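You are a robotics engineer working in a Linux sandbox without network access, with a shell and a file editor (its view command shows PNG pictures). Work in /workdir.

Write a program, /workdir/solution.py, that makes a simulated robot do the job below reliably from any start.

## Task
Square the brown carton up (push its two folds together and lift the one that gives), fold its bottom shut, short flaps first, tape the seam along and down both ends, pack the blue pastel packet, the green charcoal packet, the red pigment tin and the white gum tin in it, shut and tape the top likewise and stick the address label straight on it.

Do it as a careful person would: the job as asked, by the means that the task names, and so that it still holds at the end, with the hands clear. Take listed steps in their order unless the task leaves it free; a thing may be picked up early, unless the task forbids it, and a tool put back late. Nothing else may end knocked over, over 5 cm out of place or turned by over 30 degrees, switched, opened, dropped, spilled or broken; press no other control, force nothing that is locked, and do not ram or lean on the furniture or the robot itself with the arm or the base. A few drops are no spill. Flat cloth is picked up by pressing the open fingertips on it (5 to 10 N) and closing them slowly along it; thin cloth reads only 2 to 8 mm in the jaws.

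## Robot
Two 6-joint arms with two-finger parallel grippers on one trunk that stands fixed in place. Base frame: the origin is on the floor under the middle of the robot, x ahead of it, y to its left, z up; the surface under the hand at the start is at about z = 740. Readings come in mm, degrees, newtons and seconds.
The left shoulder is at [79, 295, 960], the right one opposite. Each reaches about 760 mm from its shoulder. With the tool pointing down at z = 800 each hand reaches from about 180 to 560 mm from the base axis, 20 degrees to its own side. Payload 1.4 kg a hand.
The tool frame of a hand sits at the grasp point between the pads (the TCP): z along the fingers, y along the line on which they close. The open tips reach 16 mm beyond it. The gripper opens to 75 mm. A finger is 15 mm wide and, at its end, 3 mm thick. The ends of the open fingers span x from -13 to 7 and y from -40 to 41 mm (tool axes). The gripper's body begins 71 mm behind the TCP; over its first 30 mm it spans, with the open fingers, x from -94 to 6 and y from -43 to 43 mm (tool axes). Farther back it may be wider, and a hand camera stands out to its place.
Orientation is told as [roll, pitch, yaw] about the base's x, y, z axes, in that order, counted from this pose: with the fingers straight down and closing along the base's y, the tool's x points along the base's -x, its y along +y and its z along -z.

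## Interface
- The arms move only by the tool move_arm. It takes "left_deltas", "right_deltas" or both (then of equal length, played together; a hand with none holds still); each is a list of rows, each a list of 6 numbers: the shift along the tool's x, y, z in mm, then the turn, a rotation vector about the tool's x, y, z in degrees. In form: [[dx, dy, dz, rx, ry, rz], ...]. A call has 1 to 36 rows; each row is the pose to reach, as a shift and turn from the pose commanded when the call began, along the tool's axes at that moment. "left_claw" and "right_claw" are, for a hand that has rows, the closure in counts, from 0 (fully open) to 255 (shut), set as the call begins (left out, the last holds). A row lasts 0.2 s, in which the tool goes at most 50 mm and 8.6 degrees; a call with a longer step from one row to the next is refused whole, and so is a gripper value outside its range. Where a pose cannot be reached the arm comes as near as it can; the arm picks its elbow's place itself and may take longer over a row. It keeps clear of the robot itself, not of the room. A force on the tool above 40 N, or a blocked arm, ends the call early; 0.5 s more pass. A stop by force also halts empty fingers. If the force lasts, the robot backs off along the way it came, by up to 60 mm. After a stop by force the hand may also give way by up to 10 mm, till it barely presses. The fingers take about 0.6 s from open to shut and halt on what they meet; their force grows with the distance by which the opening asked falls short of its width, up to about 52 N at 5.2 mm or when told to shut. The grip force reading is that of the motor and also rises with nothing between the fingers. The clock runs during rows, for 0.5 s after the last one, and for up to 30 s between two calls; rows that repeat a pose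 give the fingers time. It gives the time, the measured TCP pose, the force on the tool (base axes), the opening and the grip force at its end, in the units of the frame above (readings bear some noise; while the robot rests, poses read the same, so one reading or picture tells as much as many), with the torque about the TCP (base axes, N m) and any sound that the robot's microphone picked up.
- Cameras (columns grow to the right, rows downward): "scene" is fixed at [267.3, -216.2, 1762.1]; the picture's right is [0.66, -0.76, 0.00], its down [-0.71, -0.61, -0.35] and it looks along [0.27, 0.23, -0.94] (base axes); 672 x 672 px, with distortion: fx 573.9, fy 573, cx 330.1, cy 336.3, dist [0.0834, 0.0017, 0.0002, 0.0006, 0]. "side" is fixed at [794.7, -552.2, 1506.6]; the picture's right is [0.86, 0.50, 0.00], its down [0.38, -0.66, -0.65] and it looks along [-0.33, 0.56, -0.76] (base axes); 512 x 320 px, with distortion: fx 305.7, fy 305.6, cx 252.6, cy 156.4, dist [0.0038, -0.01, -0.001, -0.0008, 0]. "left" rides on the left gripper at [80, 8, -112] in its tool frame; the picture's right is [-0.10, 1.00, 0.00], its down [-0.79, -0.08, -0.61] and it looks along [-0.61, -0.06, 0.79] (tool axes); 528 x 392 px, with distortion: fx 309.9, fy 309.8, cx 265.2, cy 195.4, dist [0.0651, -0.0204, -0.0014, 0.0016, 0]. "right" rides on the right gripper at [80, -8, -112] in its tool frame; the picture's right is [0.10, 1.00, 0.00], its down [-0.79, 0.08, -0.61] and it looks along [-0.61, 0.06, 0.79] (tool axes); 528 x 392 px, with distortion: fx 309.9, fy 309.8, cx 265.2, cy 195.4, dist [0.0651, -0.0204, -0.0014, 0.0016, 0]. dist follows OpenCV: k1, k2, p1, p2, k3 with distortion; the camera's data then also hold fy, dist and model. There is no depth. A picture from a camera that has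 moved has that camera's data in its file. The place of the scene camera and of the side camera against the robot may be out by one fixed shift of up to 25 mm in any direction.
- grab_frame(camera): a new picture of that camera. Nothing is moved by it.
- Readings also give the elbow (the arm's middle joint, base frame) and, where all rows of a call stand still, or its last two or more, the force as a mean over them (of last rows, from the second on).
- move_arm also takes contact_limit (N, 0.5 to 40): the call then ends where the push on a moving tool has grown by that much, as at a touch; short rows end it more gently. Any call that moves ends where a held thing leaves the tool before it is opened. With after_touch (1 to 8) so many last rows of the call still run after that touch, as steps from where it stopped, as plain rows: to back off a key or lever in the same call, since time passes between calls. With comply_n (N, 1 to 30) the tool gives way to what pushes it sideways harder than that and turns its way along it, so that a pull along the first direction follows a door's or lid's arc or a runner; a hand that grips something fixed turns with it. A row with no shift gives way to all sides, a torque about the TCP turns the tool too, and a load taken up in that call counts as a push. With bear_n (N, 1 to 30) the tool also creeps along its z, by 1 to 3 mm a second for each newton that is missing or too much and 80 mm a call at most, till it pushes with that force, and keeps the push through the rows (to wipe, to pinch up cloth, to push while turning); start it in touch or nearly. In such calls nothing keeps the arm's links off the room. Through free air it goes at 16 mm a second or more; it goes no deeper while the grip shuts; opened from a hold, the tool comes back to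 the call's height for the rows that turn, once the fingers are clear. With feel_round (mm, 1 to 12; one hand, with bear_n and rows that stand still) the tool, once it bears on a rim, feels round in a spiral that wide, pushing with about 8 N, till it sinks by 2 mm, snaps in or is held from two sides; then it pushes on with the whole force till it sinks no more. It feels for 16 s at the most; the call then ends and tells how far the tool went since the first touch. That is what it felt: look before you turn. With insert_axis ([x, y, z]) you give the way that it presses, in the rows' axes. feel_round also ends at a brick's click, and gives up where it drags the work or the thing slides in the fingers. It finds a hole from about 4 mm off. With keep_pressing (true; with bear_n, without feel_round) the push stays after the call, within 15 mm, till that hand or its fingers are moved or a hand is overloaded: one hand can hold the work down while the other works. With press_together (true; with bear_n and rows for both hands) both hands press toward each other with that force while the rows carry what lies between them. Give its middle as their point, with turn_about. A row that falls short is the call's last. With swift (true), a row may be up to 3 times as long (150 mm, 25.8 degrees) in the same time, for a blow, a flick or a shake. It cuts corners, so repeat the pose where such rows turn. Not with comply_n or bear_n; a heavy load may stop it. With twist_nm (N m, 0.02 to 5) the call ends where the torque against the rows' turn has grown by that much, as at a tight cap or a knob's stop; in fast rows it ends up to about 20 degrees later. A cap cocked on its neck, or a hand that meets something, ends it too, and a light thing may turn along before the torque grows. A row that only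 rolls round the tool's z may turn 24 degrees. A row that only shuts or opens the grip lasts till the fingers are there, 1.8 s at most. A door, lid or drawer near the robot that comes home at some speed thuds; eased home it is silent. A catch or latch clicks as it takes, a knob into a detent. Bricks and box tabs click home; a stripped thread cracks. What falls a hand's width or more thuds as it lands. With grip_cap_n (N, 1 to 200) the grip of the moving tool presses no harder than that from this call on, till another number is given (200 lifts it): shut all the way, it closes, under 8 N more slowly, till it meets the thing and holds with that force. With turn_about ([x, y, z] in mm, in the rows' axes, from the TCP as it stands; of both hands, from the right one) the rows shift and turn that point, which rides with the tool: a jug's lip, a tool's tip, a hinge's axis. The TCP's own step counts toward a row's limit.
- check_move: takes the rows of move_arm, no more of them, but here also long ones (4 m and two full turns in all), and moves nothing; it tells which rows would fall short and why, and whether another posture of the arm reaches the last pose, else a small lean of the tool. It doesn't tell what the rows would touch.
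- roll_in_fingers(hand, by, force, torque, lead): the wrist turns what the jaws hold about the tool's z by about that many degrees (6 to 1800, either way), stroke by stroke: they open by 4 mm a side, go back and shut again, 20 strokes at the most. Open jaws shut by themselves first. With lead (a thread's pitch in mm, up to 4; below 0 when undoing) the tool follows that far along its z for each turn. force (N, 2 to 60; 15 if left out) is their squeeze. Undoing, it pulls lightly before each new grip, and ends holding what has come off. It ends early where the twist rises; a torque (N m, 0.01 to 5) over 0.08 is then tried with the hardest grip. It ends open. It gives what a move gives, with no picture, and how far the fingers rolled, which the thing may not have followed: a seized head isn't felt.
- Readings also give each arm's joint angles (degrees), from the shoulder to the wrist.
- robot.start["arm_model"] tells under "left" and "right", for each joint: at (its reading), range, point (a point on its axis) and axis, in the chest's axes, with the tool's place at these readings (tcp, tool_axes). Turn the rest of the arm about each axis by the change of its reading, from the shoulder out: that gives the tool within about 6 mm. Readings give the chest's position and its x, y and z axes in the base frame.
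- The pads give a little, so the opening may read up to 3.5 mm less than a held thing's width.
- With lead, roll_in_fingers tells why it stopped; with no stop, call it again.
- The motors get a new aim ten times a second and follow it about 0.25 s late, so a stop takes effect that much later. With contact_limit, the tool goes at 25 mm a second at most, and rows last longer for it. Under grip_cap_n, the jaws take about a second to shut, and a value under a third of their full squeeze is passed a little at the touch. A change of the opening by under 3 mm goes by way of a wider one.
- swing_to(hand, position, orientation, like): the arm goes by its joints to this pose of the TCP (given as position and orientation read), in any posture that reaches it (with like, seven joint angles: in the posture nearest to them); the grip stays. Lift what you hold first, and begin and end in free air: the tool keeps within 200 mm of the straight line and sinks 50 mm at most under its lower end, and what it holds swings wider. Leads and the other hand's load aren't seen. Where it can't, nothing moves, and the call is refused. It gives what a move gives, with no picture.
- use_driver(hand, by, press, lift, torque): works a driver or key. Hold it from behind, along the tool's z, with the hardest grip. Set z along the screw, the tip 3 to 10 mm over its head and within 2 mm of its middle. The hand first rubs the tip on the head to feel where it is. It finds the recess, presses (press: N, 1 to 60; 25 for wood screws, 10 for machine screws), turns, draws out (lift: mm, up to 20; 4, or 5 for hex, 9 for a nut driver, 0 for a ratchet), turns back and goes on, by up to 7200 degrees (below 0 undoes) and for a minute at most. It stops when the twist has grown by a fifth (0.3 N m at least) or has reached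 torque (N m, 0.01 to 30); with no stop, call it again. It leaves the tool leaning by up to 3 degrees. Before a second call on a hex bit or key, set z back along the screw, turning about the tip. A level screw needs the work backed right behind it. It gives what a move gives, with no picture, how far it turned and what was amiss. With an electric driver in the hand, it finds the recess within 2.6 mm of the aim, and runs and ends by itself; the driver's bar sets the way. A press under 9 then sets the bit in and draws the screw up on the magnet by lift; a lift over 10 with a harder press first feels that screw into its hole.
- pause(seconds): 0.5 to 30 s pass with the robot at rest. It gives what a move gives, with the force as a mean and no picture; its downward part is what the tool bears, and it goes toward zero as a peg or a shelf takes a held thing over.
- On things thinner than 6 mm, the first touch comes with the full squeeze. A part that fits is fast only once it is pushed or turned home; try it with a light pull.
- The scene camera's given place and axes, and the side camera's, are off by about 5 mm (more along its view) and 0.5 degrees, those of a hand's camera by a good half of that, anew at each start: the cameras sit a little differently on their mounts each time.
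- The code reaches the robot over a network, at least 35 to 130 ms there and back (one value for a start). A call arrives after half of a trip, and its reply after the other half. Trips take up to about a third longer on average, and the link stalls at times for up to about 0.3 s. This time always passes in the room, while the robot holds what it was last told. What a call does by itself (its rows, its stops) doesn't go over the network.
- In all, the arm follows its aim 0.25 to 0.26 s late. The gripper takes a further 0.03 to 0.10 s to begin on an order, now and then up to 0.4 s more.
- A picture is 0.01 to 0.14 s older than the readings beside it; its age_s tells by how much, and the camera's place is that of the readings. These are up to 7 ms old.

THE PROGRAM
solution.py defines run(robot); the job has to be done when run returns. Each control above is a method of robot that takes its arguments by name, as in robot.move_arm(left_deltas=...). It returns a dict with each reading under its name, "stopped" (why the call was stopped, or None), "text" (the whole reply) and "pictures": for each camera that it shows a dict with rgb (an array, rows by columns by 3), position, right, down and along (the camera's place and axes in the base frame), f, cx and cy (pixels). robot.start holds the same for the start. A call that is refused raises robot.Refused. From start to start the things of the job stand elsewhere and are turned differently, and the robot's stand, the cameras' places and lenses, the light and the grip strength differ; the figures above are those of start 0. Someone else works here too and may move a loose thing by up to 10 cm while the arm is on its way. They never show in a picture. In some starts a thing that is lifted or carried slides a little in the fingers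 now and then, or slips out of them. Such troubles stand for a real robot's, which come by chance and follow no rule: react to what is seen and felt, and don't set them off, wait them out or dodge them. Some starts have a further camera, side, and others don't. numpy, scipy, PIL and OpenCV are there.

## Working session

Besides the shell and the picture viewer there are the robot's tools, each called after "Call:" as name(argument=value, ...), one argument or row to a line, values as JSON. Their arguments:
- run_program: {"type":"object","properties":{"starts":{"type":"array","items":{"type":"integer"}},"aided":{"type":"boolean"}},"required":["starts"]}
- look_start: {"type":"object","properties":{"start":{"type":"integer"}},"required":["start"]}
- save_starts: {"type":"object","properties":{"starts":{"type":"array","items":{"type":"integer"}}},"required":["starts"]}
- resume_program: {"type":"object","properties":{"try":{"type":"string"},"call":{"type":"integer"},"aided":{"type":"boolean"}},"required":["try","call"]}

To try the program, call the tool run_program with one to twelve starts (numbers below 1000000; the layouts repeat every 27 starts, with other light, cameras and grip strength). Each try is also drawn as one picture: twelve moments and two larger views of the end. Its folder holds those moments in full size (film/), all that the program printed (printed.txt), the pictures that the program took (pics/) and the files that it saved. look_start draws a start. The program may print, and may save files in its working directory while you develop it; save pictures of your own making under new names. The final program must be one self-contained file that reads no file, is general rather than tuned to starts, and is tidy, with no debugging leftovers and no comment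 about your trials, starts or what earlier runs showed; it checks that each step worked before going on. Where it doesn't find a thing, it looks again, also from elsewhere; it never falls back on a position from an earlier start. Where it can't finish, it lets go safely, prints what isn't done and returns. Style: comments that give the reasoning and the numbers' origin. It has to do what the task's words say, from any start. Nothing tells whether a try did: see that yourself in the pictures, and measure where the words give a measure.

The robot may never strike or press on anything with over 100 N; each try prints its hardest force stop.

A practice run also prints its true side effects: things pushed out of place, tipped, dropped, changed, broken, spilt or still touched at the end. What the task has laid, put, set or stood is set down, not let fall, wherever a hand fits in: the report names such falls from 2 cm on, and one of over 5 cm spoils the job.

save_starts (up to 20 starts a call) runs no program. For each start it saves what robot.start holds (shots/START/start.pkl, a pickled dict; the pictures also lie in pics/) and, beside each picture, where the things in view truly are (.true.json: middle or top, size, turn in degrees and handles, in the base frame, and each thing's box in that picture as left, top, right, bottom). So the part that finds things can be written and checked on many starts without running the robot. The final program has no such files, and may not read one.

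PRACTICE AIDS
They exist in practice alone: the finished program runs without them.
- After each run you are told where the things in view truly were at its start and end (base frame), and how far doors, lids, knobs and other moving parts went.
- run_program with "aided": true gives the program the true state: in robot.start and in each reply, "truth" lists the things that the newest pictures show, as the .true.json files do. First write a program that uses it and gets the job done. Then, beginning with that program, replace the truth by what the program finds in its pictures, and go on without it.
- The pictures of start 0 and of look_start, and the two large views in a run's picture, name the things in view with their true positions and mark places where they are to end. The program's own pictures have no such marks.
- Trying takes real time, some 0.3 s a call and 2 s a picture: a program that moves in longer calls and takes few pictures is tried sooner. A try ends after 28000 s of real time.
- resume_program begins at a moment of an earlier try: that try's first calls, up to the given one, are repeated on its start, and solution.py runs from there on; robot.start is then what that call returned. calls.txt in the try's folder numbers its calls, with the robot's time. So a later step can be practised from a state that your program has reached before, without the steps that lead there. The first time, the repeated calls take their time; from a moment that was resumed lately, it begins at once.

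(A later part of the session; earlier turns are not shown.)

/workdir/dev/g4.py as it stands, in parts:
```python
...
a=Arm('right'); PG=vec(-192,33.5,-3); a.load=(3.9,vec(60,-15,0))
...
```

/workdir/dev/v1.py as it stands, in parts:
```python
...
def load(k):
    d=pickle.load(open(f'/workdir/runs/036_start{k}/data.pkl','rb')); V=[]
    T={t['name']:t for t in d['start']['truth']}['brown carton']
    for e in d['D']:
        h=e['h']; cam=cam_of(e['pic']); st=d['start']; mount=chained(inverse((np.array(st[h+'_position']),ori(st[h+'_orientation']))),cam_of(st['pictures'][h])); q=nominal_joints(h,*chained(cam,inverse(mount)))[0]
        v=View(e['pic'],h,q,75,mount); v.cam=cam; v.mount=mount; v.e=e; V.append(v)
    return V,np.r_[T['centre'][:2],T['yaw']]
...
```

```bash
cd /workdir && cat dev/flow.py dev/x4.py dev/harness.py dev/new.py dev/g5.py build.py; sed -n '/^def carton_corners/,/^def press_open/p;/^def standing/,/^def swing_up/p' src/75_opening.py
```

```text
for n in('draw_near','shift_good','drag','press_open','stand_up','crease','carry_carton','see_carton'): traced(n)
def stages(scene,*steps):
    done=getattr(scene,'done',0)
    for k,(name,f) in enumerate(steps):
        if k>=done: f(scene); scene.done=k+1; checkpoint(scene,name); pr(scene.body,name,[])
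def s_survey(s): survey(s); choose_places(s)
def s_park(s):
    for n in sorted(GOODS,key=lambda n:norm(s.things[n].place-shoulder('left'))):
        for k in range(3):
            try: park(s,n); break
            except GiveUp as e: log('again',e)
    lay_out(s)
def s_open(s): WATCH[0]=1; press_open(s,142); see_carton(s,15,8,0)
def s_stand(s): WATCH[0]=1; stand_up(s); see_carton(s,15); slide_to(s,s.folding_spot,45)
def s_short(s): WATCH[0]=1; crease(s,SHORT); see_carton(s)
def s_slide(s): WATCH[0]=1; slide_to(s,s.taping_spot,20)
def s_long(s): WATCH[0]=1; crease(s,LONG); see_carton(s)
FIRST=[('survey',s_survey),('laid',s_park),('open',s_open),('stood',s_stand),('short',s_short),('slid',s_slide),('long',s_long)]
for n in('draw_near','shift_good','drag','press_open','stand_up','crease','carry_carton','see_carton'): traced(n)
def stages(scene,*steps):
    done=getattr(scene,'done',0)
    for k,(name,f) in enumerate(steps):
        if k>=done: f(scene); scene.done=k+1; checkpoint(scene,name); pr(scene.body,name,[])
def s_survey(s): survey(s); choose_places(s)
def s_park(s):
    for n in sorted(GOODS,key=lambda n:norm(s.things[n].place-shoulder('left'))):
        for k in range(3):
            try: park(s,n); break
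            except GiveUp as e: log('again',e)
    lay_out(s)
def s_open(s): WATCH[0]=1; press_open(s,142); see_carton(s,15,8,0)
def s_stand(s): WATCH[0]=1; stand_up(s); see_carton(s,15); slide_to(s,s.folding_spot,45)
def s_short(s): WATCH[0]=1; crease(s,SHORT); see_carton(s)
def s_slide(s): WATCH[0]=1; slide_to(s,s.taping_spot,20)
def s_long(s): WATCH[0]=1; crease(s,LONG); see_carton(s)
FIRST=[('survey',s_survey),('laid',s_park),('open',s_open),('stood',s_stand),('short',s_short),('slid',s_slide),('long',s_long)]
def main(scene): stages(scene,*FIRST)
import pickle,io,zlib,base64,sys,time,traceback,types
np.set_printoptions(precision=1,suppress=True,linewidth=170)
_G=globals(); LOG=[]; TRUTH={}; NOW=[0.]; VIEWS=[]
def _names():
    N={id(v):k for k,v in _G.items() if isinstance(v,(type,types.FunctionType))}
    N.update({id(v):('GOODS',k) for k,v in GOODS.items()}); return N
def dumps(o):
    N=_names(); f=io.BytesIO()
    class P(pickle.Pickler):
        def persistent_id(s,x):
            if isinstance(x,Spy): return 'ROBOT'
            if isinstance(x,(type,types.FunctionType)) and id(x) in N and getattr(x,'__module__','')==__name__: return N[id(x)]
    P(f).dump(o); return zlib.compress(f.getvalue(),3)
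def loads(b,robot=None):
    class U(pickle.Unpickler):
        def persistent_load(s,k): return robot if k=='ROBOT' else GOODS[k[1]] if isinstance(k,tuple) else _G[k]
    return U(io.BytesIO(zlib.decompress(b))).load()
def _vget(s):
    d=dict(s.__dict__); d['gain']=(s.image[...,:3].mean((0,1))/s.rgb.mean((0,1))); del d['image']; d['rgb']=cv2.imencode('.jpg',s.rgb[...,::-1],[1,97])[1]; d['free']=cv2.imencode('.png',s.free.astype('u1'))[1]; return d
def _vset(s,d):
    s.__dict__.update(d); s.rgb=cv2.imdecode(d['rgb'],1)[...,::-1]; s.free=cv2.imdecode(d['free'],0)>0; s.image=cv2.GaussianBlur((s.rgb*d['gain']).astype('f4'),(0,0),.8)
    s.image=np.dstack([s.image,table_brightness(s.image,s.free)])
View.__getstate__=_vget; View.__setstate__=_vset
def log(*a):
    with open('log.txt','a') as f: print('%.1f'%NOW[0],*a,file=f)
class Spy:
    def __init__(s,r): s.r=r; s.start=r.start; s.Refused=r.Refused; s.take(r.start)
    def take(s,rep):
        NOW[0]=rep.get('time_s',NOW[0])
        for t in rep.get('truth',[]) or []: TRUTH[t['name']]=dict(t,t=NOW[0])
    def __getattr__(s,n):
        def call(**k):
            rep=getattr(s.r,n)(**k); s.take(rep)
            odd=[x for x in rep if 'out of reach' in x]
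            if rep.get('stopped') or odd: log('STOP',rep.get('stopped'),[(x,rep[x]) for x in odd],[np.round(rep.get(h+'_joint angles'))for h in HANDS])
            if rep.get('heard'): log('heard',rep['heard'])
            return rep
        return call
def checkpoint(scene,stage):
    scene.body.reply={k:v for k,v in scene.body.reply.items() if k!='pictures'}
    open('ck_%s_%.2f.bin'%(stage,NOW[0]),'wb').write(dumps(scene)); log('== checkpoint',stage)
def restore(robot):
    for t,b in RESUME.items():
        if abs(t-robot.start['time_s'])<.11: return loads(base64.b64decode(b),robot)
def run(robot):
    robot=Spy(robot); scene=restore(robot) or Scene(robot)
    try: main(scene)
    except Exception: print('FAILED at',NOW[0],traceback.format_exc()[-160:].split('\n',1)[-1]); log(traceback.format_exc())
    open('views.bin','wb').write(dumps((VIEWS,TRUTH)))
TN={'blue packet':'blue pastel packet','green packet':'green charcoal packet','red tin':'red pigment tin','white tin':'white gum tin','carton':'brown carton','gun':'red tape gun','label':'address label'}
def traced(name):
    f=_G[name]
    def g(*a,**k):
        log('>',name,*[x for x in a if isinstance(x,(str,int,float))])
        try: return f(*a,**k)
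        except GiveUp as e: log('!',name,e); raise
    g.__name__=name; _G[name]=g
_fit=Eyes.fit
def fit(s,thing,views,*a,**k):
    r=_fit(s,thing,views,*a,**k); log('fit',len(views),'share %.2f'%r.share,r.place,'%.1f'%heading(r.axes[:,0]),'moved',r.place-thing.place,r.shape if len(r.shape) else ''); return r
if 'NOLOG' not in _G: Eyes.fit=fit
def tr(name):
    t=TRUTH.get(TN.get(name,name)); return t and (t['centre'],t.get('yaw'),t.get('tilt'),round(NOW[0]-t['t']))
def ctruth():
    A=[];B=[];DA=[];DB=[]; T={k[13:]:v for k,v in TRUTH.items() if k.startswith('brown carton ') and v['t']>=NOW[0]-.5}
    for s_,(a,w,h,ax) in dict(front=(0,-86.75,50.5,[1,0,0]),back=(0,86.75,50.5,[-1,0,0]),left=(-121.75,0,47,[0,0,-1]),right=(121.75,0,47,[0,0,1])).items():
        for e,sg in(('bottom',-1),('top',1)):
            t=T.get('%s %s flap'%(s_,e))
            if t:
                A.append([a,sg*h,w]);B.append(t['pivot'])
                if w: DA.append(np.array(ax)*sg*100); DB.append(np.array(t['axis'])*100)
    ang={''.join(w[0] for w in k.split()):round(t['now']) for k,t in sorted(T.items()) if 'now' in t and k!='back wall' and abs(t['now'])>1.5}
    if len(A)<3: return None,None,ang
    A=np.array(A,float);B=np.array(B,float); R=Rotation.align_vectors(np.vstack([B-B.mean(0)]+DB),np.vstack([A-A.mean(0)]+DA))[0].as_matrix()
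    return B.mean(0)-R@A.mean(0),R,ang
def I(a): return ','.join(str(int(round(x))) for x in a)
def pr(body,tag='',hands=HANDS,cam='scene'):
    body.robot.grab_frame(camera=cam); c,R,ang=ctruth(); s=tag
    for h in hands: p=body.pose(h)[0]; s+=' %s %s e %s F %s'%(h[0].upper(),I(p),I(p-body.aim(h).place),I(body.felt(h)))
    if c is not None: s+=' | c %s hd %.0f up %s'%(I(c),heading(R[:,0]),I(100*R[2]))
    log(s,' '.join('%s=%d'%x for x in ang.items()))
WATCH=[0]; _move=Body.move
def move(s,goals,*a,**k):
    _move(s,goals,*a,**k)
    if WATCH[0]: pr(s,'',list(goals))
Body.move=move
_picture=Scene.picture
def picture(s,hand):
    v=_picture(s,hand)
    if 'NOLOG' not in _G and WATCH[0]: VIEWS.append((v,ctruth(),NOW[0]))
    return v
Scene.picture=picture
import glob,pickle,json,time,sys,os
RESUME={}; NOLOG=1
for f_ in sorted(glob.glob('/workdir/src/*.py'))+['/workdir/dev/harness.py']: exec(compile(open(f_).read(),f_,'exec'))
np.set_printoptions(precision=2,suppress=True,linewidth=170)
def log(*a): print(*a)
def cam_of(p):
    U,_,V=np.linalg.svd(np.array([p['right'],p['down'],p['along']]).T); return np.array(p['position'],float),U@V
def draw(view,m,scale=1):
    im=np.ascontiguousarray(view.rgb[...,::-1]).copy(); im[~view.free]=im[~view.free]*.6+np.array([60,0,0])
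    im=cv2.resize(im,None,fx=scale,fy=scale,interpolation=cv2.INTER_CUBIC)
    if m is not None:
        for p,v in zip(*m.points): cv2.circle(im,tuple(((p+.5)*scale-.5).round().astype(int)),1,(0,255,0) if v>.4 else (0,0,255),-1)
        cv2.putText(im,'%.2f'%m.share,(5,20),0,.6,(0,255,255),2)
    return im
def sheet(ims,cols,name='v/a.png',w=None):
    if w: ims=[cv2.resize(i,(w,int(w*i.shape[0]/i.shape[1])),interpolation=cv2.INTER_AREA) for i in ims]
    ims=ims+[0*ims[0]]*(-len(ims)%cols); cv2.imwrite('/workdir/'+name,np.vstack([np.hstack(ims[i:i+cols]) for i in range(0,len(ims),cols)]))
def ori(o): return Rotation.from_euler('xyz',o,degrees=True).as_matrix()@DOWN
def load36(k,arms):
    d=pickle.load(open(f'/workdir/runs/036_start{k}/data.pkl','rb'))
    V=[View(e['pic'],arms[e['h']],np.array(e['r'][e['h']+'_joint angles'])[JOINTS],75) for e in d['D']]
    return V,{t['name']:t for e in [d['start']]+[e['g'] for e in d['D']] for t in e['truth']}
def ck(run,stage,robot=None):
    return loads(open(sorted(glob.glob(f'/workdir/runs/{run}/ck_{stage}_*.bin'),key=lambda s:float(s.split('_')[-1][:-4]))[-1],'rb').read(),robot)
def saved(run): return loads(open(f'/workdir/runs/{run}/views.bin','rb').read())
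class Fake:
    """ideal robot without a world, for trying the planning"""
    Refused=RuntimeError
    def __init__(s,k=0,start=None):
        s.start=start or pickle.load(open(f'/workdir/shots/{k}/start.pkl','rb')); s.r=dict(s.start,stopped=None); s.t=0
        s.cmd={h:np.array(s.start[h+'_joint angles'])[JOINTS] for h in HANDS}; s.trace=[]
    def move_arm(s,**k):
        for h in HANDS:
            if h+'_deltas' in k:
                rows=np.array(k[h+'_deltas']); n=len(rows); c=nominal_chain(h,s.cmd[h]); P=stepped((c.place,c.axes),rows)
                s.cmd[h]=q=nominal_joints(h,P[0][-1],P[1][-1])[0]; s.r[h+'_joint angles']=np.insert(q,2,0)
            if h+'_claw' in k: s.r[h+'_opening']=75*(1-k[h+'_claw']/255)
        s.t+=.2*n+.6; return dict(s.r)
    def pause(s,seconds): s.t+=seconds; return dict(s.r)
    def grab_frame(s,camera): return s.start
def crop(v,cam,c,r,S=420,m=None):
    px,d=v.project(cam,np.array(c,float)); h=r*v.focal[0]/d
    M=np.array([[S/2/h,0,S/2-px[0]*S/2/h],[0,S/2/h,S/2-px[1]*S/2/h]])
    im=cv2.warpAffine(np.ascontiguousarray(v.rgb[...,::-1]),M,(S,S),flags=cv2.INTER_CUBIC)
    if m is not None:
        for p,w in zip(*m.points): cv2.circle(im,tuple((M[:,:2]@p+M[:,2]).round().astype(int)),2,(0,255,0) if w>.4 else (255,0,255),-1)
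        cv2.putText(im,'%.2f'%m.share,(5,20),0,.6,(0,255,255),2)
    return im
def load37(k):
    V,T=saved(f'037_start{k}'); arms={h:Arm(h) for h in HANDS}; E=Eyes(arms)
    arms['left'].errors,arms['right'].errors,E.cov=pickle.load(open(f'/workdir/dev/cal{k}.pkl','rb')); return V,T,E
exec(open('/workdir/dev/new.py').read())
a=Arm('right'); PG=vec(-192,33.5,-3); a.load=(3.9,vec(60,-15,0)); L=Arm('left')
Room.ROBOT=[Room.ROBOT[0],fixed(block(-200,10,-150,150,0,1150)),fixed(block(5,115,245,355,0,1030)),fixed(block(5,115,-355,-245,0,1030))]
ND=np.array([-Z,X,-Y]).T
K=vec((155,10,-20),(135.5,6,-20),(135.5,54,-15),(124,74,-10),(110,66,-5),(20,66,0),(-20,66,0),(-75,66,20),(-105,66,35),(-140,66,50),(-138,44,54),(-136,5,54),(-136,5,30),(-160,5,45))
c,s_=cs(np.arange(0,360,45))
GB=vec(*[(x,33.5,0,19) for x in(-280,-250,-220)],*[(-107+36*i,60.5+36*j,z,20) for i,j in zip(c,s_) for z in(-8,8)],*[(x,y,z,15) for x,y in((0,0),(-25,15),(-50,10)) for z in(-14,14)])
R0=Room([]); C,lk=cone(-Z,70,3000)
def test(tilt,x,y,h):
    RG=about(1,-tilt)@np.diag([1.,-1,-1]); a.point=RG.T@-PG; a.held=np.c_[(GB[:,:3]-PG)@RG,GB[:,3]]; a.opening=22; out=[]
    for lower in((0,0),(90,90)):
        t=standing(on_table(x,y,h),90,lower,(90,90)); room=Room(t.parts())
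        P=t.place+np.c_[K[:,0],0*K[:,0],K[:,1]]@rz(h).T; q,m=a.joints(P,rz(h)@about(1,-K[:,2])@ND@RG); B=a.balls(q)
        def left(p,A,keys,op):
            e=ease(L,p,A,room,op,True); ok=np.isfinite(e)
            if not ok.any(): return -9
            b=L.balls(L.joints(p,A[ok])[0],op); g=np.min([ball_gap(b,(B[0][k],B[1])) for k in keys],0)
            return np.max(e[ok]+np.minimum(g/20,1)-1)
        A=rz(h)@about(1,-np.arange(20,61,5))@DOWN
        hold=left(t.place+t.axes@vec(-80,0,56),A,range(7),75)
        side=max(left(t.place+t.axes@vec(u,58,57),C,range(6,14),0) for u in(-10,30,70))
        out.append((m.min(),R0.gaps(*B).min(),hold,side))
    return np.min(out,0)
for x in(400,440,490):
  for y in(-20,-70,-120):
    print(x,y,*['|%d: %d %d %.1f %.1f'%(h,*test(8,x,y,h)) for h in(-30,-38,-46,-54,-62)])
"""build.py [dev/exp.py [TRY:STAGE ...]]  -> solution.py (with the dev harness if an experiment is named)"""
import sys,glob,base64,zlib,os
src=''.join(open(f).read() for f in sorted(glob.glob('/workdir/src/*.py')))
if len(sys.argv)>1:
    res={}
    for a in sys.argv[2:]:
        run,stage=a.split(':'); 
        for d in glob.glob(f'/workdir/runs/{run}*'):
            f=glob.glob(f'{d}/ck_{stage}_*.bin')
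            if not f: print(d,'no checkpoint'); continue
            f=sorted(f,key=lambda s:float(s.split('_')[-1][:-4]))[-1]
            t=float(f.split('_')[-1][:-4]); calls=[l.split() for l in open(d+'/calls.txt') if l.split() and l.split()[0].isdigit()]
            c=[c for c in calls if abs(float(c[1])-t)<.11]
            print('resume',os.path.basename(d),'call',c[-1][0] if c else None,'t',t)
            res[t]=base64.b64encode(open(f,'rb').read()).decode()
    src+='\nRESUME=%r\n'%res+open('/workdir/dev/harness.py').read()+open(sys.argv[1]).read()
open('/workdir/solution.py','w').write(src)
def carton_corners(thing):
    return np.vstack([corners_of(part) for part in thing.parts()])


def see_carton(scene, shift=10, corner=3, flaps=10, hands=HANDS):
    """Fit the carton to a picture from each hand, and to further ones if those leave a doubt."""
    old, views = scene.things["carton"], []
    spread = np.r_[shift, shift, 0, 0, 0, shift / 2.5, corner, np.zeros(4), np.full(4, flaps)]
    points = carton_corners(old)[::3]
    for count, hand in enumerate([*hands, *HANDS, *HANDS]):
        views.append(scene.look(hand, points, distances=(300, 480), unlike=views))
        if count + 1 >= len(hands):
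            found = scene.eyes.fit(old, views, spread)
            if found.share > 0.55:
                scene.things["carton"] = found
                return found
    raise GiveUp("the carton was not seen as expected")


# The push that turns the walls is great while they lie flat and falls as they rise: corner angles and newtons.
OPENING_PUSH = np.array([(0, 25), (10, 22), (20, 15), (30, 8), (45, 4), (60, 2), (75, 1), (108, 1), (114, 0)])
# Slid so far to the right, the carton stays within the right hand's reach as it leans over.
SLIDE = 110


def fold_goal(thing, hand, angle, slide=0, up=0, out=0, share=1):
    """Where a hand works on its fold of the lying carton at a corner angle, and its push."""
    u, v, _ = thing.axes.T
    push = -SIDE[hand] * np.interp(angle, *OPENING_PUSH.T) * u
    if hand == "left":
        # It holds the left fold back till the wall above that begins to lean over it.
        along, height = np.interp(angle, [108, 120, 135], [-123, -193, -263]), np.interp(angle, [108, 120, 135], [3, 63, 133])
        lean, down = np.interp(angle, [85, 100], [35, 48]), np.interp(angle, [20, 35], [3, 1]) * (slide == 0)
        up += 12 * (slide > 0)
    else:
        # Leaning over the fold, the finger keeps it from riding up and off the tip.
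        along, height = WIDTH * vec(*cs(angle)) + (115, np.interp(angle, [0, 10, 95, 135], [3, -10, -8, -14]))
        lean, down = np.interp(angle, [20, 85, 110, 135], [25, 10, 30, 35]), 2 * ramp(angle, 70, 100)
    return Goal(thing.place + (along + slide + SIDE[hand] * out) * u + (height + up) * Z,
                turn(v, -lean) @ axes_from(-Z, -v), share * (push - down * Z))


def press_open(scene, widest):
def standing(pose, corner, lower, upper):
    """The carton with an open or shut end on a table pose; lower and upper are the folds of short and long flaps."""
    foot = HEIGHT / 2 + (FLAP if lower[1] == 0 else BOARD)
    return Thing(carton_parts, (pose[0] + foot * Z, pose[1]), np.r_[corner, lower[::-1] * 2, upper[::-1] * 2])


def swing_up(thing, spot, along, pitch):
```

```bash
cd /workdir && grep -l -i "snap" dev/*.py | tr '\n' ' '; grep -n "^def " dev/steps.py; sed -n '/^class View/,/^class Thing/p' src/40_vision.py; sed -n '/^class Thing/,/^class Eyes/p' src/40_vision.py | head -30
```

```text
dev/e18.py 1:def square(b,C,yaw,slide=110):
22:def flip(b,c,u,c2,u2,F=7,sense=1):
47:def stand(b,c,u,S,u2,p0=30,p1=78):
64:def vee(h,u,lean,fwd,twist=0):
67:def fold_short(b,c,u,amax=175,hold=6):
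79:def fold_long(b,c,u,hold=5):
108:def take_gun(b,G,yaw):
119:def put_gun(b,P,R):
123:def gun(u,phi):
126:def hold_seam(b,c,u,F=12):
class View:
    """One picture of a hand camera, with the posture in which it was taken."""

    def __init__(self, picture, arm, q, opening, in_the_way=()):
        self.hand, self.q, self.load = arm.hand, q, arm.load
        self.rgb = np.asarray(picture["rgb"])
        self.focal = vec(picture["f"], picture.get("fy", picture["f"]))
        self.centre = vec(picture["cx"], picture["cy"])
        self.dist = np.asarray(picture.get("dist", np.zeros(5)), float)
        self.size = vec(*self.rgb.shape[1::-1])
        hand_mask = np.zeros(self.rgb.shape[:2], np.uint8)
        for hull in finger_hulls(opening):
            cv2.fillConvexPoly(hand_mask, cv2.convexHull(self.project(MOUNT[arm.hand], hull)[0].astype(np.int32)), 1)
        hidden = cv2.dilate(hand_mask, np.ones((11, 11), np.uint8))
        for centres, radii in in_the_way:
            for pixel, depth, radius in zip(*self.project(arm.camera(q), centres), radii):
                if depth > radius + 5 and np.abs(pixel - self.centre).max() < 480:
                    cv2.circle(hidden, tuple(pixel.astype(int).tolist()), int(self.focal[0] * (radius + 5) / depth), 1, -1)
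        self.free = hidden == 0
        # The fingers are neutral grey, which gives the camera's colour cast.
        own = self.rgb[cv2.erode(hand_mask, np.ones((25, 25), np.uint8)) > 0].mean(0)
        self.image = cv2.GaussianBlur((self.rgb * own.mean() / own).astype(np.float32), (0, 0), 0.8)
        self.image = np.dstack([self.image, table_brightness(self.image, self.free)])

    def project(self, camera, points):
        """Pixels and depths of points."""
        p = (points - camera[0]) @ camera[1]
        depth = p[..., 2]
        x, y = (np.clip(p[..., k] / np.maximum(depth, 1), -1.6, 1.6) for k in (0, 1))
        k1, k2, p1, p2, k3 = self.dist
        r2 = np.minimum(x * x + y * y, 1.5)
        gain = 1 + r2 * (k1 + r2 * (k2 + r2 * k3))
        bent = (x * gain + 2 * p1 * x * y + p2 * (r2 + 2 * x * x), y * gain + 2 * p2 * x * y + p1 * (r2 + 2 * y * y))
        return np.stack(bent, -1) * self.focal + self.centre, depth

    def shows(self, pixels, depth):
        inside = (depth > 30) & (pixels > 3).all(-1) & (pixels < self.size - 4).all(-1)
        i = np.clip(pixels, 0, self.size - 1).astype(int)
        return inside & self.free[i[..., 1], i[..., 0]]

    def sample(self, image, pixels):
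        p = pixels.astype(np.float32)
        return cv2.remap(image, p[..., 0], p[..., 1], cv2.INTER_LINEAR, borderMode=cv2.BORDER_REPLICATE)


def ramp(value, zero, one):
    return np.clip((value - zero) / (one - zero), 0, 1)


# Brightness, red against blue, and green against both.  Of the logarithms, shade changes only the first.
OPPONENT = vec([1 / 3, 1 / 3, 1 / 3], [1, 0, -1], [-0.5, 1, -0.5]).T


def tones(rgb):
    return np.moveaxis(np.log(rgb + 10) @ OPPONENT, -1, 0)


def table_brightness(image, free):
    """How bright the grey table is, or would be, at each pixel; sunlight falls on parts of it."""
    light, warm, green = tones(image[::4, ::4])
    greyness = free[::4, ::4] / (0.005 + (warm + 0.04) ** 2 + green ** 2) + 1e-3
    level = np.median(light[greyness >= np.percentile(greyness, 92)])
    for _ in range(4):
        weight = greyness / (1 + ((light - level) / 0.2) ** 2) ** 2
        level = cv2.GaussianBlur(weight * light, (0, 0), 11) / cv2.GaussianBlur(weight, (0, 0), 11)
    return cv2.resize(level, image.shape[1::-1]).astype(np.float32)


def likeness(colour, pixels):
    """How well pixels (red, green, blue, the table's brightness) suit a colour, from 0 to 1."""
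    light, warm, green = tones(pixels[..., :3])
    light = light - pixels[..., 3]
    neutral = ramp(np.abs(warm - 0.05), 0.4, 0.3) * ramp(np.abs(green), 0.16, 0.1)
    return {"brown": ramp(warm, 0.15, 0.35) * ramp(green, -0.25, -0.12),
            "orange": ramp(warm, 0.55, 0.75),
            "red": ramp(warm, 0.3, 0.55) * ramp(green, -0.08, -0.2),
            "green": ramp(green, 0.05, 0.14) * ramp(warm, 0.25, 0.1),
            "blue": ramp(warm, -0.15, -0.35),
            "grey": ramp(np.abs(warm + 0.02), 0.2, 0.1) * ramp(np.abs(light), 0.5, 0.2),
            "pale": ramp(light, -0.7, -0.35) * neutral,
            "black": ramp(light, -0.3, -0.6) * neutral,
            "white": ramp(light, 0.03, 0.3) * neutral}[colour]


# ---------------------------------------------------------------- fitting a model to the edges in pictures

def edge_points(view, camera, parts, spacing):
    """Points on those edges of the parts that the view should show: part, own place, outward step."""
    found = []
    for k, (shape, pose, _) in enumerate(parts):
        eye = (camera[0] - pose[0]) @ pose[1]
        facing = shape.normals @ eye > shape.offsets
        a, b = shape.corners[shape.edges[:, 0]], shape.corners[shape.edges[:, 1]]
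        outline = facing[shape.edges[:, 2]] != facing[shape.edges[:, 3]]
        count = norm(np.cross(unit(a - eye), unit(b - eye))) * view.focal[0] / spacing
        for i in np.flatnonzero(outline & (count > 0.3) & (norm(b - a) > 4)):
            n = int(min(count[i], 40)) + 1
            own = a[i] + np.outer((np.arange(n) + 0.5) / n, b[i] - a[i])
            out = unit(np.cross(b[i] - a[i], a[i] - eye))
            out *= np.sign(out @ (a[i] - shape.middle))
            found.append(np.c_[np.full(n, k), own, np.tile(out, (n, 1)), np.tile(unit(b[i] - a[i]), (n, 1))])
    found = np.vstack(found or [np.zeros((0, 10))])
    index, own, out, along = found[:, 0].astype(int), found[:, 1:4], found[:, 4:7], found[:, 7:]
    keep = view.shows(*view.project(camera, placed(parts, index, own)))
    # Left out too: edges that are hidden, and those where a part of the same colour carries on flush.
    beside = placed(parts, index, own + 1.5 * out)
    colours = np.array([part.colour for part in parts])[index, None]
    for shape, pose, colour in parts:
        behind = beside + np.where(colours == colour, 3, -3) * unit(beside - camera[0])
        keep &= ~shape.hides((camera[0] - pose[0]) @ pose[1], (behind - pose[0]) @ pose[1])
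    return index[keep], own[keep], out[keep], along[keep]


def placed(parts, index, own):
    places, axes = (np.array([part.pose[k] for part in parts]) for k in (0, 1))
    return places[index] + apply(axes[index], own)


def edge_candidates(view, pixels, normals, colours, reach):
    """Offsets along the normals and strengths (0 to 1) of the five best edges near each pixel."""
    steps = np.arange(-reach - 4, reach + 5.0)
    line = pixels[:, None] + steps[:, None] * normals[:, None]
    tangents = normals[:, None, ::-1] * vec(1, -1)
    samples = np.mean([view.sample(view.image, line + t * tangents) for t in (-3, -1, 1, 3)], 0)
    rgb = samples[..., :3]
    slope = norm((rgb[:, 4:-2] - rgb[:, 2:-4]) @ OPPONENT * vec(1, 1.5, 2))
    here, before, after = slope[:, 1:-1], slope[:, :-2], slope[:, 2:]
    # A step of a tenth of the brightness counts as half an edge; of white things, which glare, half as much.
    faint = np.where(colours == "white", 0.05, 0.1)[:, None] * (rgb[:, 4:-4].mean(-1) + 15)
    strength = (here >= before) * (here > after) * here ** 2 / (here ** 2 + faint ** 2)
    strength *= view.shows(line[:, 4:-4], np.inf)
    for colour in set(colours):
        strength[colours == colour] *= 0.25 + 0.75 * likeness(colour, samples[colours == colour, 1:-7])
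    offsets = steps[4:-4] + 0.5 * (before - after) / np.minimum(before - 2 * here + after, -1e-6)
    best = np.argsort(-strength * np.exp(-(steps[4:-4] / reach) ** 2 / 2), 1)[:, :5]
    return np.take_along_axis(offsets, best, 1).clip(-reach, reach), np.take_along_axis(strength, best, 1)


def best_match(J, offsets, strengths, mean, cov, tries):
    """The change of the unknowns that lays most points on edges.

    Robust least squares with a shrinking tolerance, begun from many draws of the prior.
    """
    information = np.linalg.inv(cov)
    draws = np.random.default_rng(0).standard_normal((tries, len(mean))) @ np.linalg.cholesky(cov).T
    change = np.vstack([0 * mean, mean + draws[1:]])
    spread = np.sqrt(np.median(((J @ cov) * J).sum(1))) if tries > 1 else 3
    products = (J[:, :, None] * J[:, None, :]).reshape(len(J), -1)
    for tolerance in np.geomspace(max(spread / 2, 2), 1.0, 9):
        miss = offsets - (change @ J.T)[..., None]
        votes = strengths / (1 + (miss / (2 * tolerance)) ** 2) ** 2
        pick = votes.argmax(-1)[..., None]
        vote, miss = np.take_along_axis(votes, pick, -1)[..., 0], np.take_along_axis(miss, pick, -1)[..., 0]
        weight = vote / tolerance ** 2
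        H = (weight @ products).reshape(len(change), len(mean), -1)
        g = (weight * miss) @ J + apply(H, change)
        change = np.linalg.solve(H + information, (g + information @ mean)[..., None])[..., 0]
    k = np.argmax(vote.sum(1) - 0.5 * (((change - mean) @ information) * (change - mean)).sum(1))
    return change[k], H[k], g[k], vote[k]


Match = namedtuple("Match", "camera x H g share points")


def match_view(view, model, camera, x, cov):
    """Fit camera pose and model to one picture, given their joint covariance.

    H and g hold what the picture says: a change d from the fitted values costs d H d - 2 g d.
    """
    prior_camera, prior_x, match = camera, x, None
    for tries in (60, 12, 1):
        parts = model(x)
        index, own, out, along = edge_points(view, camera, parts, 7)
        if len(index) < 10:
            return None
        points = placed(parts, index, own)
        pixels = view.project(camera, points)[0]
        tangents = unit(view.project(camera, placed(parts, index, own + 0.1 * along))[0] - pixels)
        normals = tangents[:, ::-1] * vec(1, -1)
        normals *= np.sign(((view.project(camera, placed(parts, index, own + out))[0] - pixels) * normals).sum(1))[:, None]
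        moved = [view.project(stepped(camera, step), points)[0] for step in 0.01 * np.eye(6)]
        moved += [view.project(camera, placed(model(x + step), index, own))[0] for step in 0.01 * np.eye(len(x))]
        J = ((np.array(moved) - pixels) * normals).sum(-1).T / 0.01
        spread = np.sqrt(np.percentile(((J @ cov) * J).sum(1), 80))
        reach = int({60: np.clip(2.5 * spread, 8, 90), 12: np.clip(spread / 2, 6, 16), 1: 5}[tries])
        colours = np.array([part.colour for part in parts])[index]
        mean = np.r_[pose_step(camera, prior_camera), prior_x - x]
        offsets, strengths = edge_candidates(view, pixels, normals, colours, reach)
        change, H, g, vote = best_match(J, offsets, strengths, mean, cov, tries if tries == 60 else 1)
        camera, x = stepped(camera, change[:6]), x + change[6:]
        match = Match(camera, x, H, g - H @ change, vote.mean(), (pixels + (J @ change)[:, None] * normals, vote))
    return match


class Thing:
class Thing:
    """A model at a pose; build(pose, shape) gives its parts, shape being its angles or other variable measures."""

    def __init__(self, build, pose, shape=()):
        self.build, self.pose, self.shape = build, pose, np.array(shape, float)
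        self.share = 0.0        # how much of its outline was found on edges when it was fitted
        self.spread = None      # how uncertain the fit left shift, turn and shape

    @property
    def place(self):
        return self.pose[0]

    @property
    def axes(self):
        return self.pose[1]

    def parts(self):
        return self.build(self.pose, self.shape)

    def changed(self, change):
        return Thing(self.build, (self.place + change[:3], from_rotvec(change[3:6]) @ self.axes), self.shape + change[6:])


# What the arm's error model leaves unexplained at the camera.
JITTER = vec(1, 1, 1, 0.2, 0.2, 0.2)


class Eyes:
```

```bash
cd /workdir && sed -n '/^class Eyes/,$p' src/40_vision.py; cat src/30_shapes.py | head -45
```

```text
class Eyes:
    """Fits things to pictures, and with them the errors of both arms."""

    def __init__(self, arms):
        self.arms = arms
        self.cov = np.diag(np.tile(ERROR_SPREAD, 2) ** 2)

    def camera(self, view):
        return self.arms[view.hand].camera(view.q, load=view.load)

    def fit(self, thing, views, spread, learn=False, least=0.4):
        """The thing as the views show it.  spread: how far its shift, turn and shape may be off (0: known)."""
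        spread = np.asarray(spread, float)
        free = np.eye(len(spread))[spread > 0]
        n, m = len(ERRORS), len(free)
        prior = np.r_[self.arms["left"].errors, self.arms["right"].errors, np.zeros(m)]
        information = block_diag(np.linalg.inv(self.cov), np.diag(spread[spread > 0] ** -2))
        jitter = np.diag(np.r_[JITTER, np.zeros(m)] ** 2)

        def model(x):
            return [part for part in thing.changed(x @ free).parts() if part.colour]

        def expected(view, z):
            own = n * HANDS.index(view.hand)
            trials = z[own:own + n] + 0.01 * np.eye(n + 1, n, -1)
            places, axes = self.arms[view.hand].camera(view.q, trials, view.load)
            T = np.zeros((6 + m, len(z)))
            T[:6, own:own + n] = pose_step((places[0], axes[0]), (places[1:], axes[1:])).T / 0.01
            T[6:, 2 * n:] = np.eye(m)
            return (places[0], axes[0]), T

        def solve(matches, z):
            H, g = information.copy(), information @ (prior - z)
            for k, match in matches.items():
                camera, T = expected(views[k], z)
                miss = np.r_[pose_step(match.camera, camera), z[2 * n:] - match.x]
                soften = np.linalg.inv(np.eye(6 + m) + match.H @ jitter)
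                H += T.T @ soften @ match.H @ T
                g += T.T @ soften @ (match.g - match.H @ miss)
            cov = np.linalg.inv(H)
            return z + cov @ g, cov

        # Each view is matched with the help of those before it, then again with the help of all the others.
        # Any of the first few may lead, in case the leading one locks on to something else.
        best = None
        for lead in range(min(3, len(views))):
            matches, z, tried = {}, prior, {}
            for k in [*np.roll(range(len(views)), -lead)] * min(2, len(views)):
                matches.pop(k, None)
                z, cov = solve(matches, z)
                camera, T = expected(views[k], z)
                match = tried[k] = match_view(views[k], model, camera, z[2 * n:], T @ cov @ T.T + jitter)
                if match and match.share > least:
                    matches[k] = match
                    z = solve(matches, z)[0]
            votes = [match.points[1] for match in tried.values() if match]
            share = np.concatenate(votes).mean() if matches else 0.0
            if best is None or share > best[0]:
                best = share, solve(matches, z), tried
            if len(matches) == len(votes) and share > least + 0.2:
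                break
        share, (z, cov), tried = best
        found = thing.changed(z[2 * n:] @ free)
        found.share, found.spread, found.matches = share, np.sqrt(np.diag(cov)[2 * n:]) @ free, tried
        if learn and share > least + 0.15:
            self.arms["left"].errors, self.arms["right"].errors, self.cov = z[:n], z[n:2 * n], cov[:2 * n, :2 * n]
        return found


# ---------------------------------------------------------------- shapes

class Prism:
    """A convex outline (anticlockwise) drawn out along z."""

    def __init__(self, outline, z0, z1):
        a = np.array(outline, float)
        n = len(a)
        side = unit(np.roll(a, -1, 0) - a)
        self.corners = np.vstack([np.c_[a, np.full(n, z0)], np.c_[a, np.full(n, z1)]])
        self.normals = np.vstack([np.c_[side[:, 1], -side[:, 0], np.zeros(n)], -Z, Z])
        self.offsets = (self.normals @ self.corners.T).max(1)
        i = np.arange(n)
        j = (i + 1) % n
        # Each edge: its two corners and its two faces.
        self.edges = np.vstack([np.c_[i, j, i, np.full(n, n)], np.c_[i + n, j + n, i, np.full(n, n + 1)],
                                np.c_[j, j + n, i, j]])
        low, high = self.corners.min(0), self.corners.max(0)
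        self.middle, self.half = (low + high) / 2, (high - low) / 2
        self.thin = self.half.min() < 3

    def hides(self, eye, points):
        """Which of the points (own axes) lie behind this body or in it, seen from the eye."""
        gap = self.offsets - 0.3 - self.normals @ eye
        rate = (points - eye) @ self.normals.T
        t = gap / np.where(np.abs(rate) < 1e-9, 1e-9, rate)
        return np.where(rate < 0, t, 0).max(1) < np.where(rate >= 0, t, 1).min(1).clip(max=1)


def block(x0, x1, y0, y1, z0, z1):
    return Prism([(x0, y0), (x1, y0), (x1, y1), (x0, y1)], z0, z1)


def drum(x, y, radius, z0, z1):
    c, s = cs(np.arange(0, 360, 15))
    return Prism(np.c_[x + radius * c, y + radius * s], z0, z1)


# A part without a colour is only kept clear of, not looked for.
Part = namedtuple("Part", "shape pose colour")
```

```bash
cd /workdir && sed -n '100,140p' dev/steps.py; cat dev/e21.py | head -60; cat dev/g4.py | head -40; python -c "
import pickle,numpy as np
L=pickle.load(open('dev/layouts.pkl','rb'))
for k,l in (L.items() if isinstance(L,dict) else enumerate(L)):
    f=lambda a:'%d,%d/%d'%(a[0][0],a[0][1],a[1])
    print(k,np.round(l['edges']).astype(int),'gun',f(l['gun']),'card',f(l['card']),'fd',f(l['feeder']))
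"
```

```text
        b.go2(*[[at(h,a,0,k[h])] for h in HANDS],n=4); pr(b,'long %d'%a)
        if b.r['stopped']: return
    b.pic('side')
    b.r=b.robot.pause(seconds=hold); pr(b,'held')
    b.go2(*[[at(h,80,0,.4),at(h,60,0,0,5),(at(h,50,10,0,15)[0]+SG[h]*20*u,)] for h in HANDS],n=3); pr(b,'released')
    b.pic('side')
RN=np.array([[0,0,-1],[0,-1,0],[-1,0,0.]])
TILT=8; PG=np.array([-192,33.5,-3.]); RG=ori([0,-TILT,0])@rz(180); COM=np.array([-130,48,0.])
def take_gun(b,G,yaw):
    h='right'; b.pt[h]=np.zeros(3); com=G+rz(yaw)@COM
    for y2 in np.arange(yaw,yaw+60):
        P=com+rz(y2)@(PG-COM); R=rz(y2)@RG
        if min(b.kin[h].solve(p,R)[1] for p in(P,P+100*Z))>3: break
    P0=G+rz(yaw)@PG; P0=P0+.3*(P-P0); print('gun turned by',y2-yaw)
    b.goj(h,P0+110*Z,R,claw=0); b.go(h,P0+45*Z); b.pic(h)
    b.go(h,P0,step=12); b.go(h,P,claw=255,step=4,hold=3); pr(b,'gun gripped %s'%b.r[h+'_opening'],[h])
    b.mem['load'+h]=(3.9,RG.T@(COM-PG))
    b.go(h,P+120*Z); b.pic(h); print(things(dict(truth=b.truth)).get('red tape gun'))
    b.pt[h]=RG.T@-PG
def put_gun(b,P,R):
    h='right'; b.pt[h]=np.zeros(3)
    b.goj(h,P+130*Z,R); b.go(h,P+25*Z); b.go(h,P,F=3.9*-Z,step=6); pr(b,'gun down',[h])
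    b.mem['load'+h]=(0,np.zeros(3)); b.W[h]=np.zeros(3); b.grip(h,60); b.go(h,P+90*Z); b.pt[h]=TIP.copy(); b.pic(h); print(things(dict(truth=b.truth)).get('red tape gun'))
def gun(u,phi):
    """tool axes with the gun nose down, leaning phi toward the left"""
    return np.array([np.cross(Z,u),-u,Z]).T@rx(-phi)@RN@RG
def hold_seam(b,c,u,F=12):
    h='left'; R=vee(h,u,36,5); p=c-80*u+54*Z
    b.play({h:b.path(h,[(p+90*Z-20*u,R)])},{h:0}); b.pic(h)
    b.play({h:b.path(h,[(p+40*Z,R),(p+20*Z,R,-5*Z),(p,R,-F*Z)],n=3)}); pr(b,'seam held',[h])
def low(kin,q):
    p,R=kin.fk(q); W=p+HULL[75]@R.T; C,r=arm_balls(kin,q)
    plat=np.maximum(W[:,0]-170,W[:,2]-919).min()
    return min(W[:,2].min()-830,(C[:,2]-r).min()-830,plat-25)
def line_ok(kin,a,b_): return min(low(kin,a+(b_-a)*t) for t in np.linspace(0,1,12))>0
def views(b,h,target,n,rng):
    t,C=CAM[h]; U,_,V=np.linalg.svd(C); C=U@V; R=RS
    d=np.c_[rng.uniform(-.25,.25,len(R)),rng.uniform(-.4,0,len(R)),np.ones(len(R))]@C.T; d/=np.linalg.norm(d,axis=1)[:,None]
    dw=np.einsum('nij,nj->ni',R,d); P=target+np.c_[rng.uniform(-60,60,(len(R),2)),np.zeros(len(R))]-dw*rng.uniform(280,460,len(R))[:,None]-R@t
    q,m=margins(h,P,R); ok=(m>5)&(dw[:,2]<-.62); q=q[ok]; q=np.array([x for x in q[:700] if low(b.kin[h],x)>15])
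    S=[b.des[h]]
    for i in range(n): S.append(q[np.argmax(np.min([np.linalg.norm((q-s)*[1.5,1.5,1.5,1,1,.5],axis=1) for s in S],0))])
    out=[S.pop(0)]
    while S: out.append(S.pop(int(np.argmin([np.abs(s-out[-1]).max() for s in S]))))
    return out[1:]
def jline(b,h,qb):
    qa=b.des[h]; n=int(np.abs(qb-qa).max()/4)+1
    return [(qa+(qb-qa)*k/n,np.zeros(3)) for k in range(1,n+1)]
def main(b):
    rng=np.random.default_rng(0); D=[]; start={k:v for k,v in b.robot.start.items()}
    T=things(b.r); g=T['brown carton']; target=np.array(g['centre'])+rz(g['yaw'])@[85,0,0]
    park={h:b.kin[h].solve(np.array([230,-470*SG[h],980.]),rz(-45*SG[h])@R_DOWN@rz(180))[0] for h in HANDS}; print(park)
    home={h:b.kin[h].solve(np.array([330,-200*SG[h],980.]),rz(20*SG[h])@R_DOWN@rz(180))[0] for h in HANDS}
    for h,g in(HANDS[::-1],HANDS):
        b.play({g:jline(b,g,park[g]),h:jline(b,h,home[h])})
        for q in views(b,h,target,14,rng):
            if not line_ok(b.kin[h],b.des[h],q):
                b.play({h:jline(b,h,home[h])})
                if not line_ok(b.kin[h],b.des[h],q): print('skip'); continue
            L=jline(b,h,q); b.play({h:L+L[-1:]})
            r=b.robot.grab_frame(camera=h); D.append(dict(h=h,pic=r['pictures'][h],r={k:v for k,v in b.r.items() if k!='pictures'},g={k:v for k,v in r.items() if k!='pictures'},des=b.des[h],cmd=b.cmd[h],dir=b.dir[h]))
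            print(h,b.r['time_s'],q,b.q(h)-q)
        b.play({h:jline(b,h,home[h])})
    pickle.dump(dict(start=start,D=D),open('data.pkl','wb'))
exec(open('/workdir/dev/new.py').read())
a=Arm('right'); PG=vec(-192,33.5,-3); a.load=(3.9,vec(60,-15,0))
ND=np.array([-Z,X,-Y]).T
K=vec((155,10,-20),(135.5,6,-20),(135.5,54,-15),(124,74,-10),(110,66,-5),(0,66,5),(-30,66,10),(-75,66,20),(-105,66,35),(-140,66,50),(-138,44,54),(-136,5,54),(-136,5,30),(-160,5,45))
GB=vec(*[(x,33.5,0,19) for x in(-280,-250,-220)],(-107,60.5,0,58))
R0=Room([]); RB=Room.ROBOT
for tilt in(0,8,16):
  RG=about(1,-tilt)@np.diag([1.,-1,-1]); a.point=RG.T@-PG; a.held=np.c_[(GB[:,:3]-PG)@RG,GB[:,3]]
  for y in(-20,-70,-120):
   s='t%d y%d'%(tilt,y)
   for x in(400,440,490):
    s+=' |%d'%x
    for h in(-40,-50,-60,-70,-80):
      M=[];G=[]
      for z in(876.5,794):
        P=vec(x,y,z)+np.c_[K[:,0],0*K[:,0],K[:,1]]@rz(h).T; q,m=a.joints(P,rz(h)@about(1,-K[:,2])@ND@RG)
        M.append(m.min()); G.append(R0.gaps(*a.balls(q,22)).min())
      s+=' %3d/%3d'%(min(M),min(G))
   print(s)
0 [282 464] gun 650,-460/10 card 718,-192/-87 fd 670,210/-85
1 [306 548] gun 710,-548/10 card 778,-240/-90 fd 706,140/-88
2 [326 568] gun 554,-716/10 card 722,-760/-99 fd 706,144/-112
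3 [262 544] gun 654,-508/10 card 714,-200/-90 fd 646,152/-88
4 [142 384] gun 606,-676/10 card 514,-284/-87 fd 506,-544/-52
5 [386 560] gun 818,-504/10 card 878,-104/-102 fd 858,216/-58
6 [282 540] gun 710,-644/10 card 750,-240/-90 fd 646,155/-90
7 [234 552] gun 626,-612/10 card 714,-120/-90 fd 596,155/-90
8 [294 448] gun 706,-588/10 card 770,-336/-90 fd 666,68/-118
9 [206 436] gun 610,-584/10 card 530,-104/-84 fd 678,-32/-100
10 [266 384] gun 678,-688/10 card 722,-348/-81 fd 726,52/-100
11 [326 568] gun 726,-496/10 card 722,-128/-93 fd 698,-356/-88
12 [266 528] gun 670,-580/10 card 730,-208/-87 fd 858,352/-52
13 [186 384] gun 550,-632/10 card 622,-296/-78 fd 614,156/-52
14 [262 544] gun 678,-540/10 card 734,-232/-90 fd 662,144/-88
15 [330 384] gun 750,-484/10 card 842,-184/-87 fd 738,192/-94
16 [270 432] gun 494,-568/10 card 630,-740/-78 fd 646,205/-90
17 [258 440] gun 670,-588/10 card 718,-284/-90 fd 638,44/-106
18 [318 456] gun 714,-632/10 card 694,-560/-69 fd 778,312/-130
19 [318 472] gun 734,-588/10 card 702,-332/-81 fd 662,-20/-124
20 [298 532] gun 766,-736/10 card 706,-124/-72 fd 762,272/-52
21 [214 504] gun 394,-564/10 card 542,-164/-69 fd 946,16/-52
22 [266 516] gun 374,-332/10 card 558,-304/-69 fd 702,-68/-52
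23 [282 452] gun 686,-644/10 card 714,-364/-96 fd 714,16/-124
24 [342 568] gun 686,-488/10 card 606,-184/-69 fd 110,-760/-130
25 [154 400] gun 658,-620/10 card 738,-156/-72 fd 634,96/-88
26 [294 436] gun 702,-648/10 card 710,-332/-90 fd 710,-8/-106
```

View /workdir/start0/pics/000_scene.png

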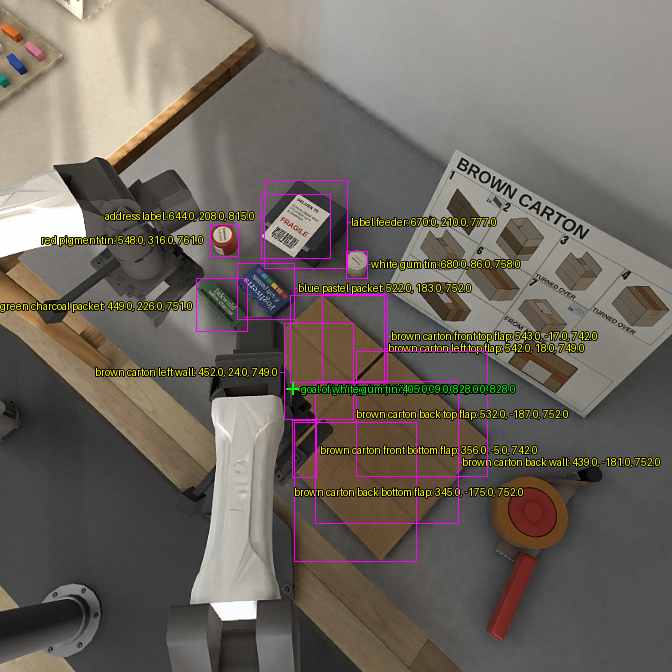

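```bash
cd /workdir && cat dev/y4.py | head -20; cat src/10_geometry.py | grep -A2 "^def " | grep -v '^--' | grep -v '^$' | head -70; ls shots | tr '\n' ' '; python - <<'E'
import json,pickle,glob,numpy as np
L=pickle.load(open('dev/layouts.pkl','rb'))
for k in range(27):
    T={}
    for f in glob.glob(f'shots/{k}/pics/*.true.json'):
        d=json.load(open(f)); d=d if isinstance(d,list) else d.get('things',d)
        for t in d: T[t['name']]=t
    if k==0: print(T['red tape gun'],T['label feeder'],T['brown carton'])
    g,f,c=T.get('red tape gun'),T.get('label feeder'),T.get('brown carton')
    s=lambda t:'%d,%d/%d'%(t['centre'][0],t['centre'][1],t['yaw']) if t else '-'
    print(k,int(L[k]['edges'][0]),s(g),s(f),s(c),end=' | ')
E
```

```text
exec(open('/workdir/dev/new.py').read())
def scene_of(k):
    f=Fake(k); s=loads(open(f'dev/sc{k}.bin','rb').read()); s.body.robot=f
    for h in HANDS: f.cmd[h]=s.body.drives[h].sent
    f.r=dict(s.body.reply); return s
Scene.confirm=lambda *a:True
check_hold=lambda *a:None
Body.settle=lambda *a,**k:None
def plan(s,extra=()):
    im=np.full((*(np.array(PLAN.shape[:2])*3//2),3),255,'u1')
    def px(p): return np.stack([(PLAN[0,-1,1]-p[...,1])/CELL*1.5,(PLAN[-1,0,0]-p[...,0])/CELL*1.5],-1).astype(np.int32)
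    for p in s.parts(): cv2.polylines(im,[cv2.convexHull(px(corners_of(p)))],True,(0,130,0))
    for p in extra: cv2.polylines(im,[cv2.convexHull(px(p))],True,(255,0,0))
    cv2.polylines(im,[px(vec((900,s.edges[1]),s.edges,(s.edges[0],-700)))],False,(0,0,255)); return im
if __name__=='__main__' and len(sys.argv)>1:
  ims=[]
  for n in('draw_near','shift_good'): traced(n)
  for k in map(int,sys.argv[1:]):
    s=scene_of(k); choose_places(s); t=time.time(); print(k,s.squaring_spot[0],heading(s.squaring_spot[1][:,0]),s.packing_spot[0])
    for n in sorted(GOODS,key=lambda n:norm(s.things[n].place-shoulder('left'))):
def vec(*values):
    return np.array(values, float)
def norm(v):
    return np.linalg.norm(v, axis=-1)
def unit(v):
    v = np.asarray(v, float)
    return v / norm(v)[..., None]
def cs(angle):
    return np.cos(np.radians(angle)), np.sin(np.radians(angle))
def wrap(angle, period=360):
    return (angle + period / 2) % period - period / 2
def from_rotvec(v):
    return Rotation.from_rotvec(v, degrees=True).as_matrix()
def to_rotvec(R):
    return Rotation.from_matrix(R).as_rotvec(degrees=True)
def turn(axis, angle):
    return from_rotvec(np.multiply.outer(angle, unit(axis)))
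def about(k, angle):
    """Turn about base axis number k; the angle may be an array."""
    c, s = cs(angle)
def rz(angle):
    return about(2, angle)
def apply(R, v):
    return (R @ np.asarray(v, float)[..., None])[..., 0]
def transposed(R):
    return np.swapaxes(R, -1, -2)
def heading(v):
    return np.degrees(np.arctan2(v[1], v[0]))
def axes_from(z, x):
    """Axes with z as given and x as near to the given one as may be."""
    z = unit(z)
def pose_step(a, b):
    """Shift and rotation vector from pose a to pose b, in a's axes."""
    back = transposed(a[1])
def stepped(pose, step):
    return pose[0] + apply(pose[1], step[..., :3]), pose[1] @ from_rotvec(step[..., 3:])
def poses_between(a, b, n):
    return stepped(a, np.outer(np.linspace(0, 1, n), pose_step(a, b)))
def chained(a, b):
    return a[0] + apply(a[1], b[0]), a[1] @ b[1]
def inverse(pose):
    back = transposed(pose[1])
    return -apply(back, pose[0]), back
0 1 10 11 12 13 14 15 16 17 18 19 2 20 21 22 23 24 25 26 27 28 29 3 30 31 32 33 34 35 36 37 38 39 4 5 6 7 8 9 Traceback (most recent call last):
  File "<stdin>", line 8, in <module>
KeyError: 'red tape gun'
```

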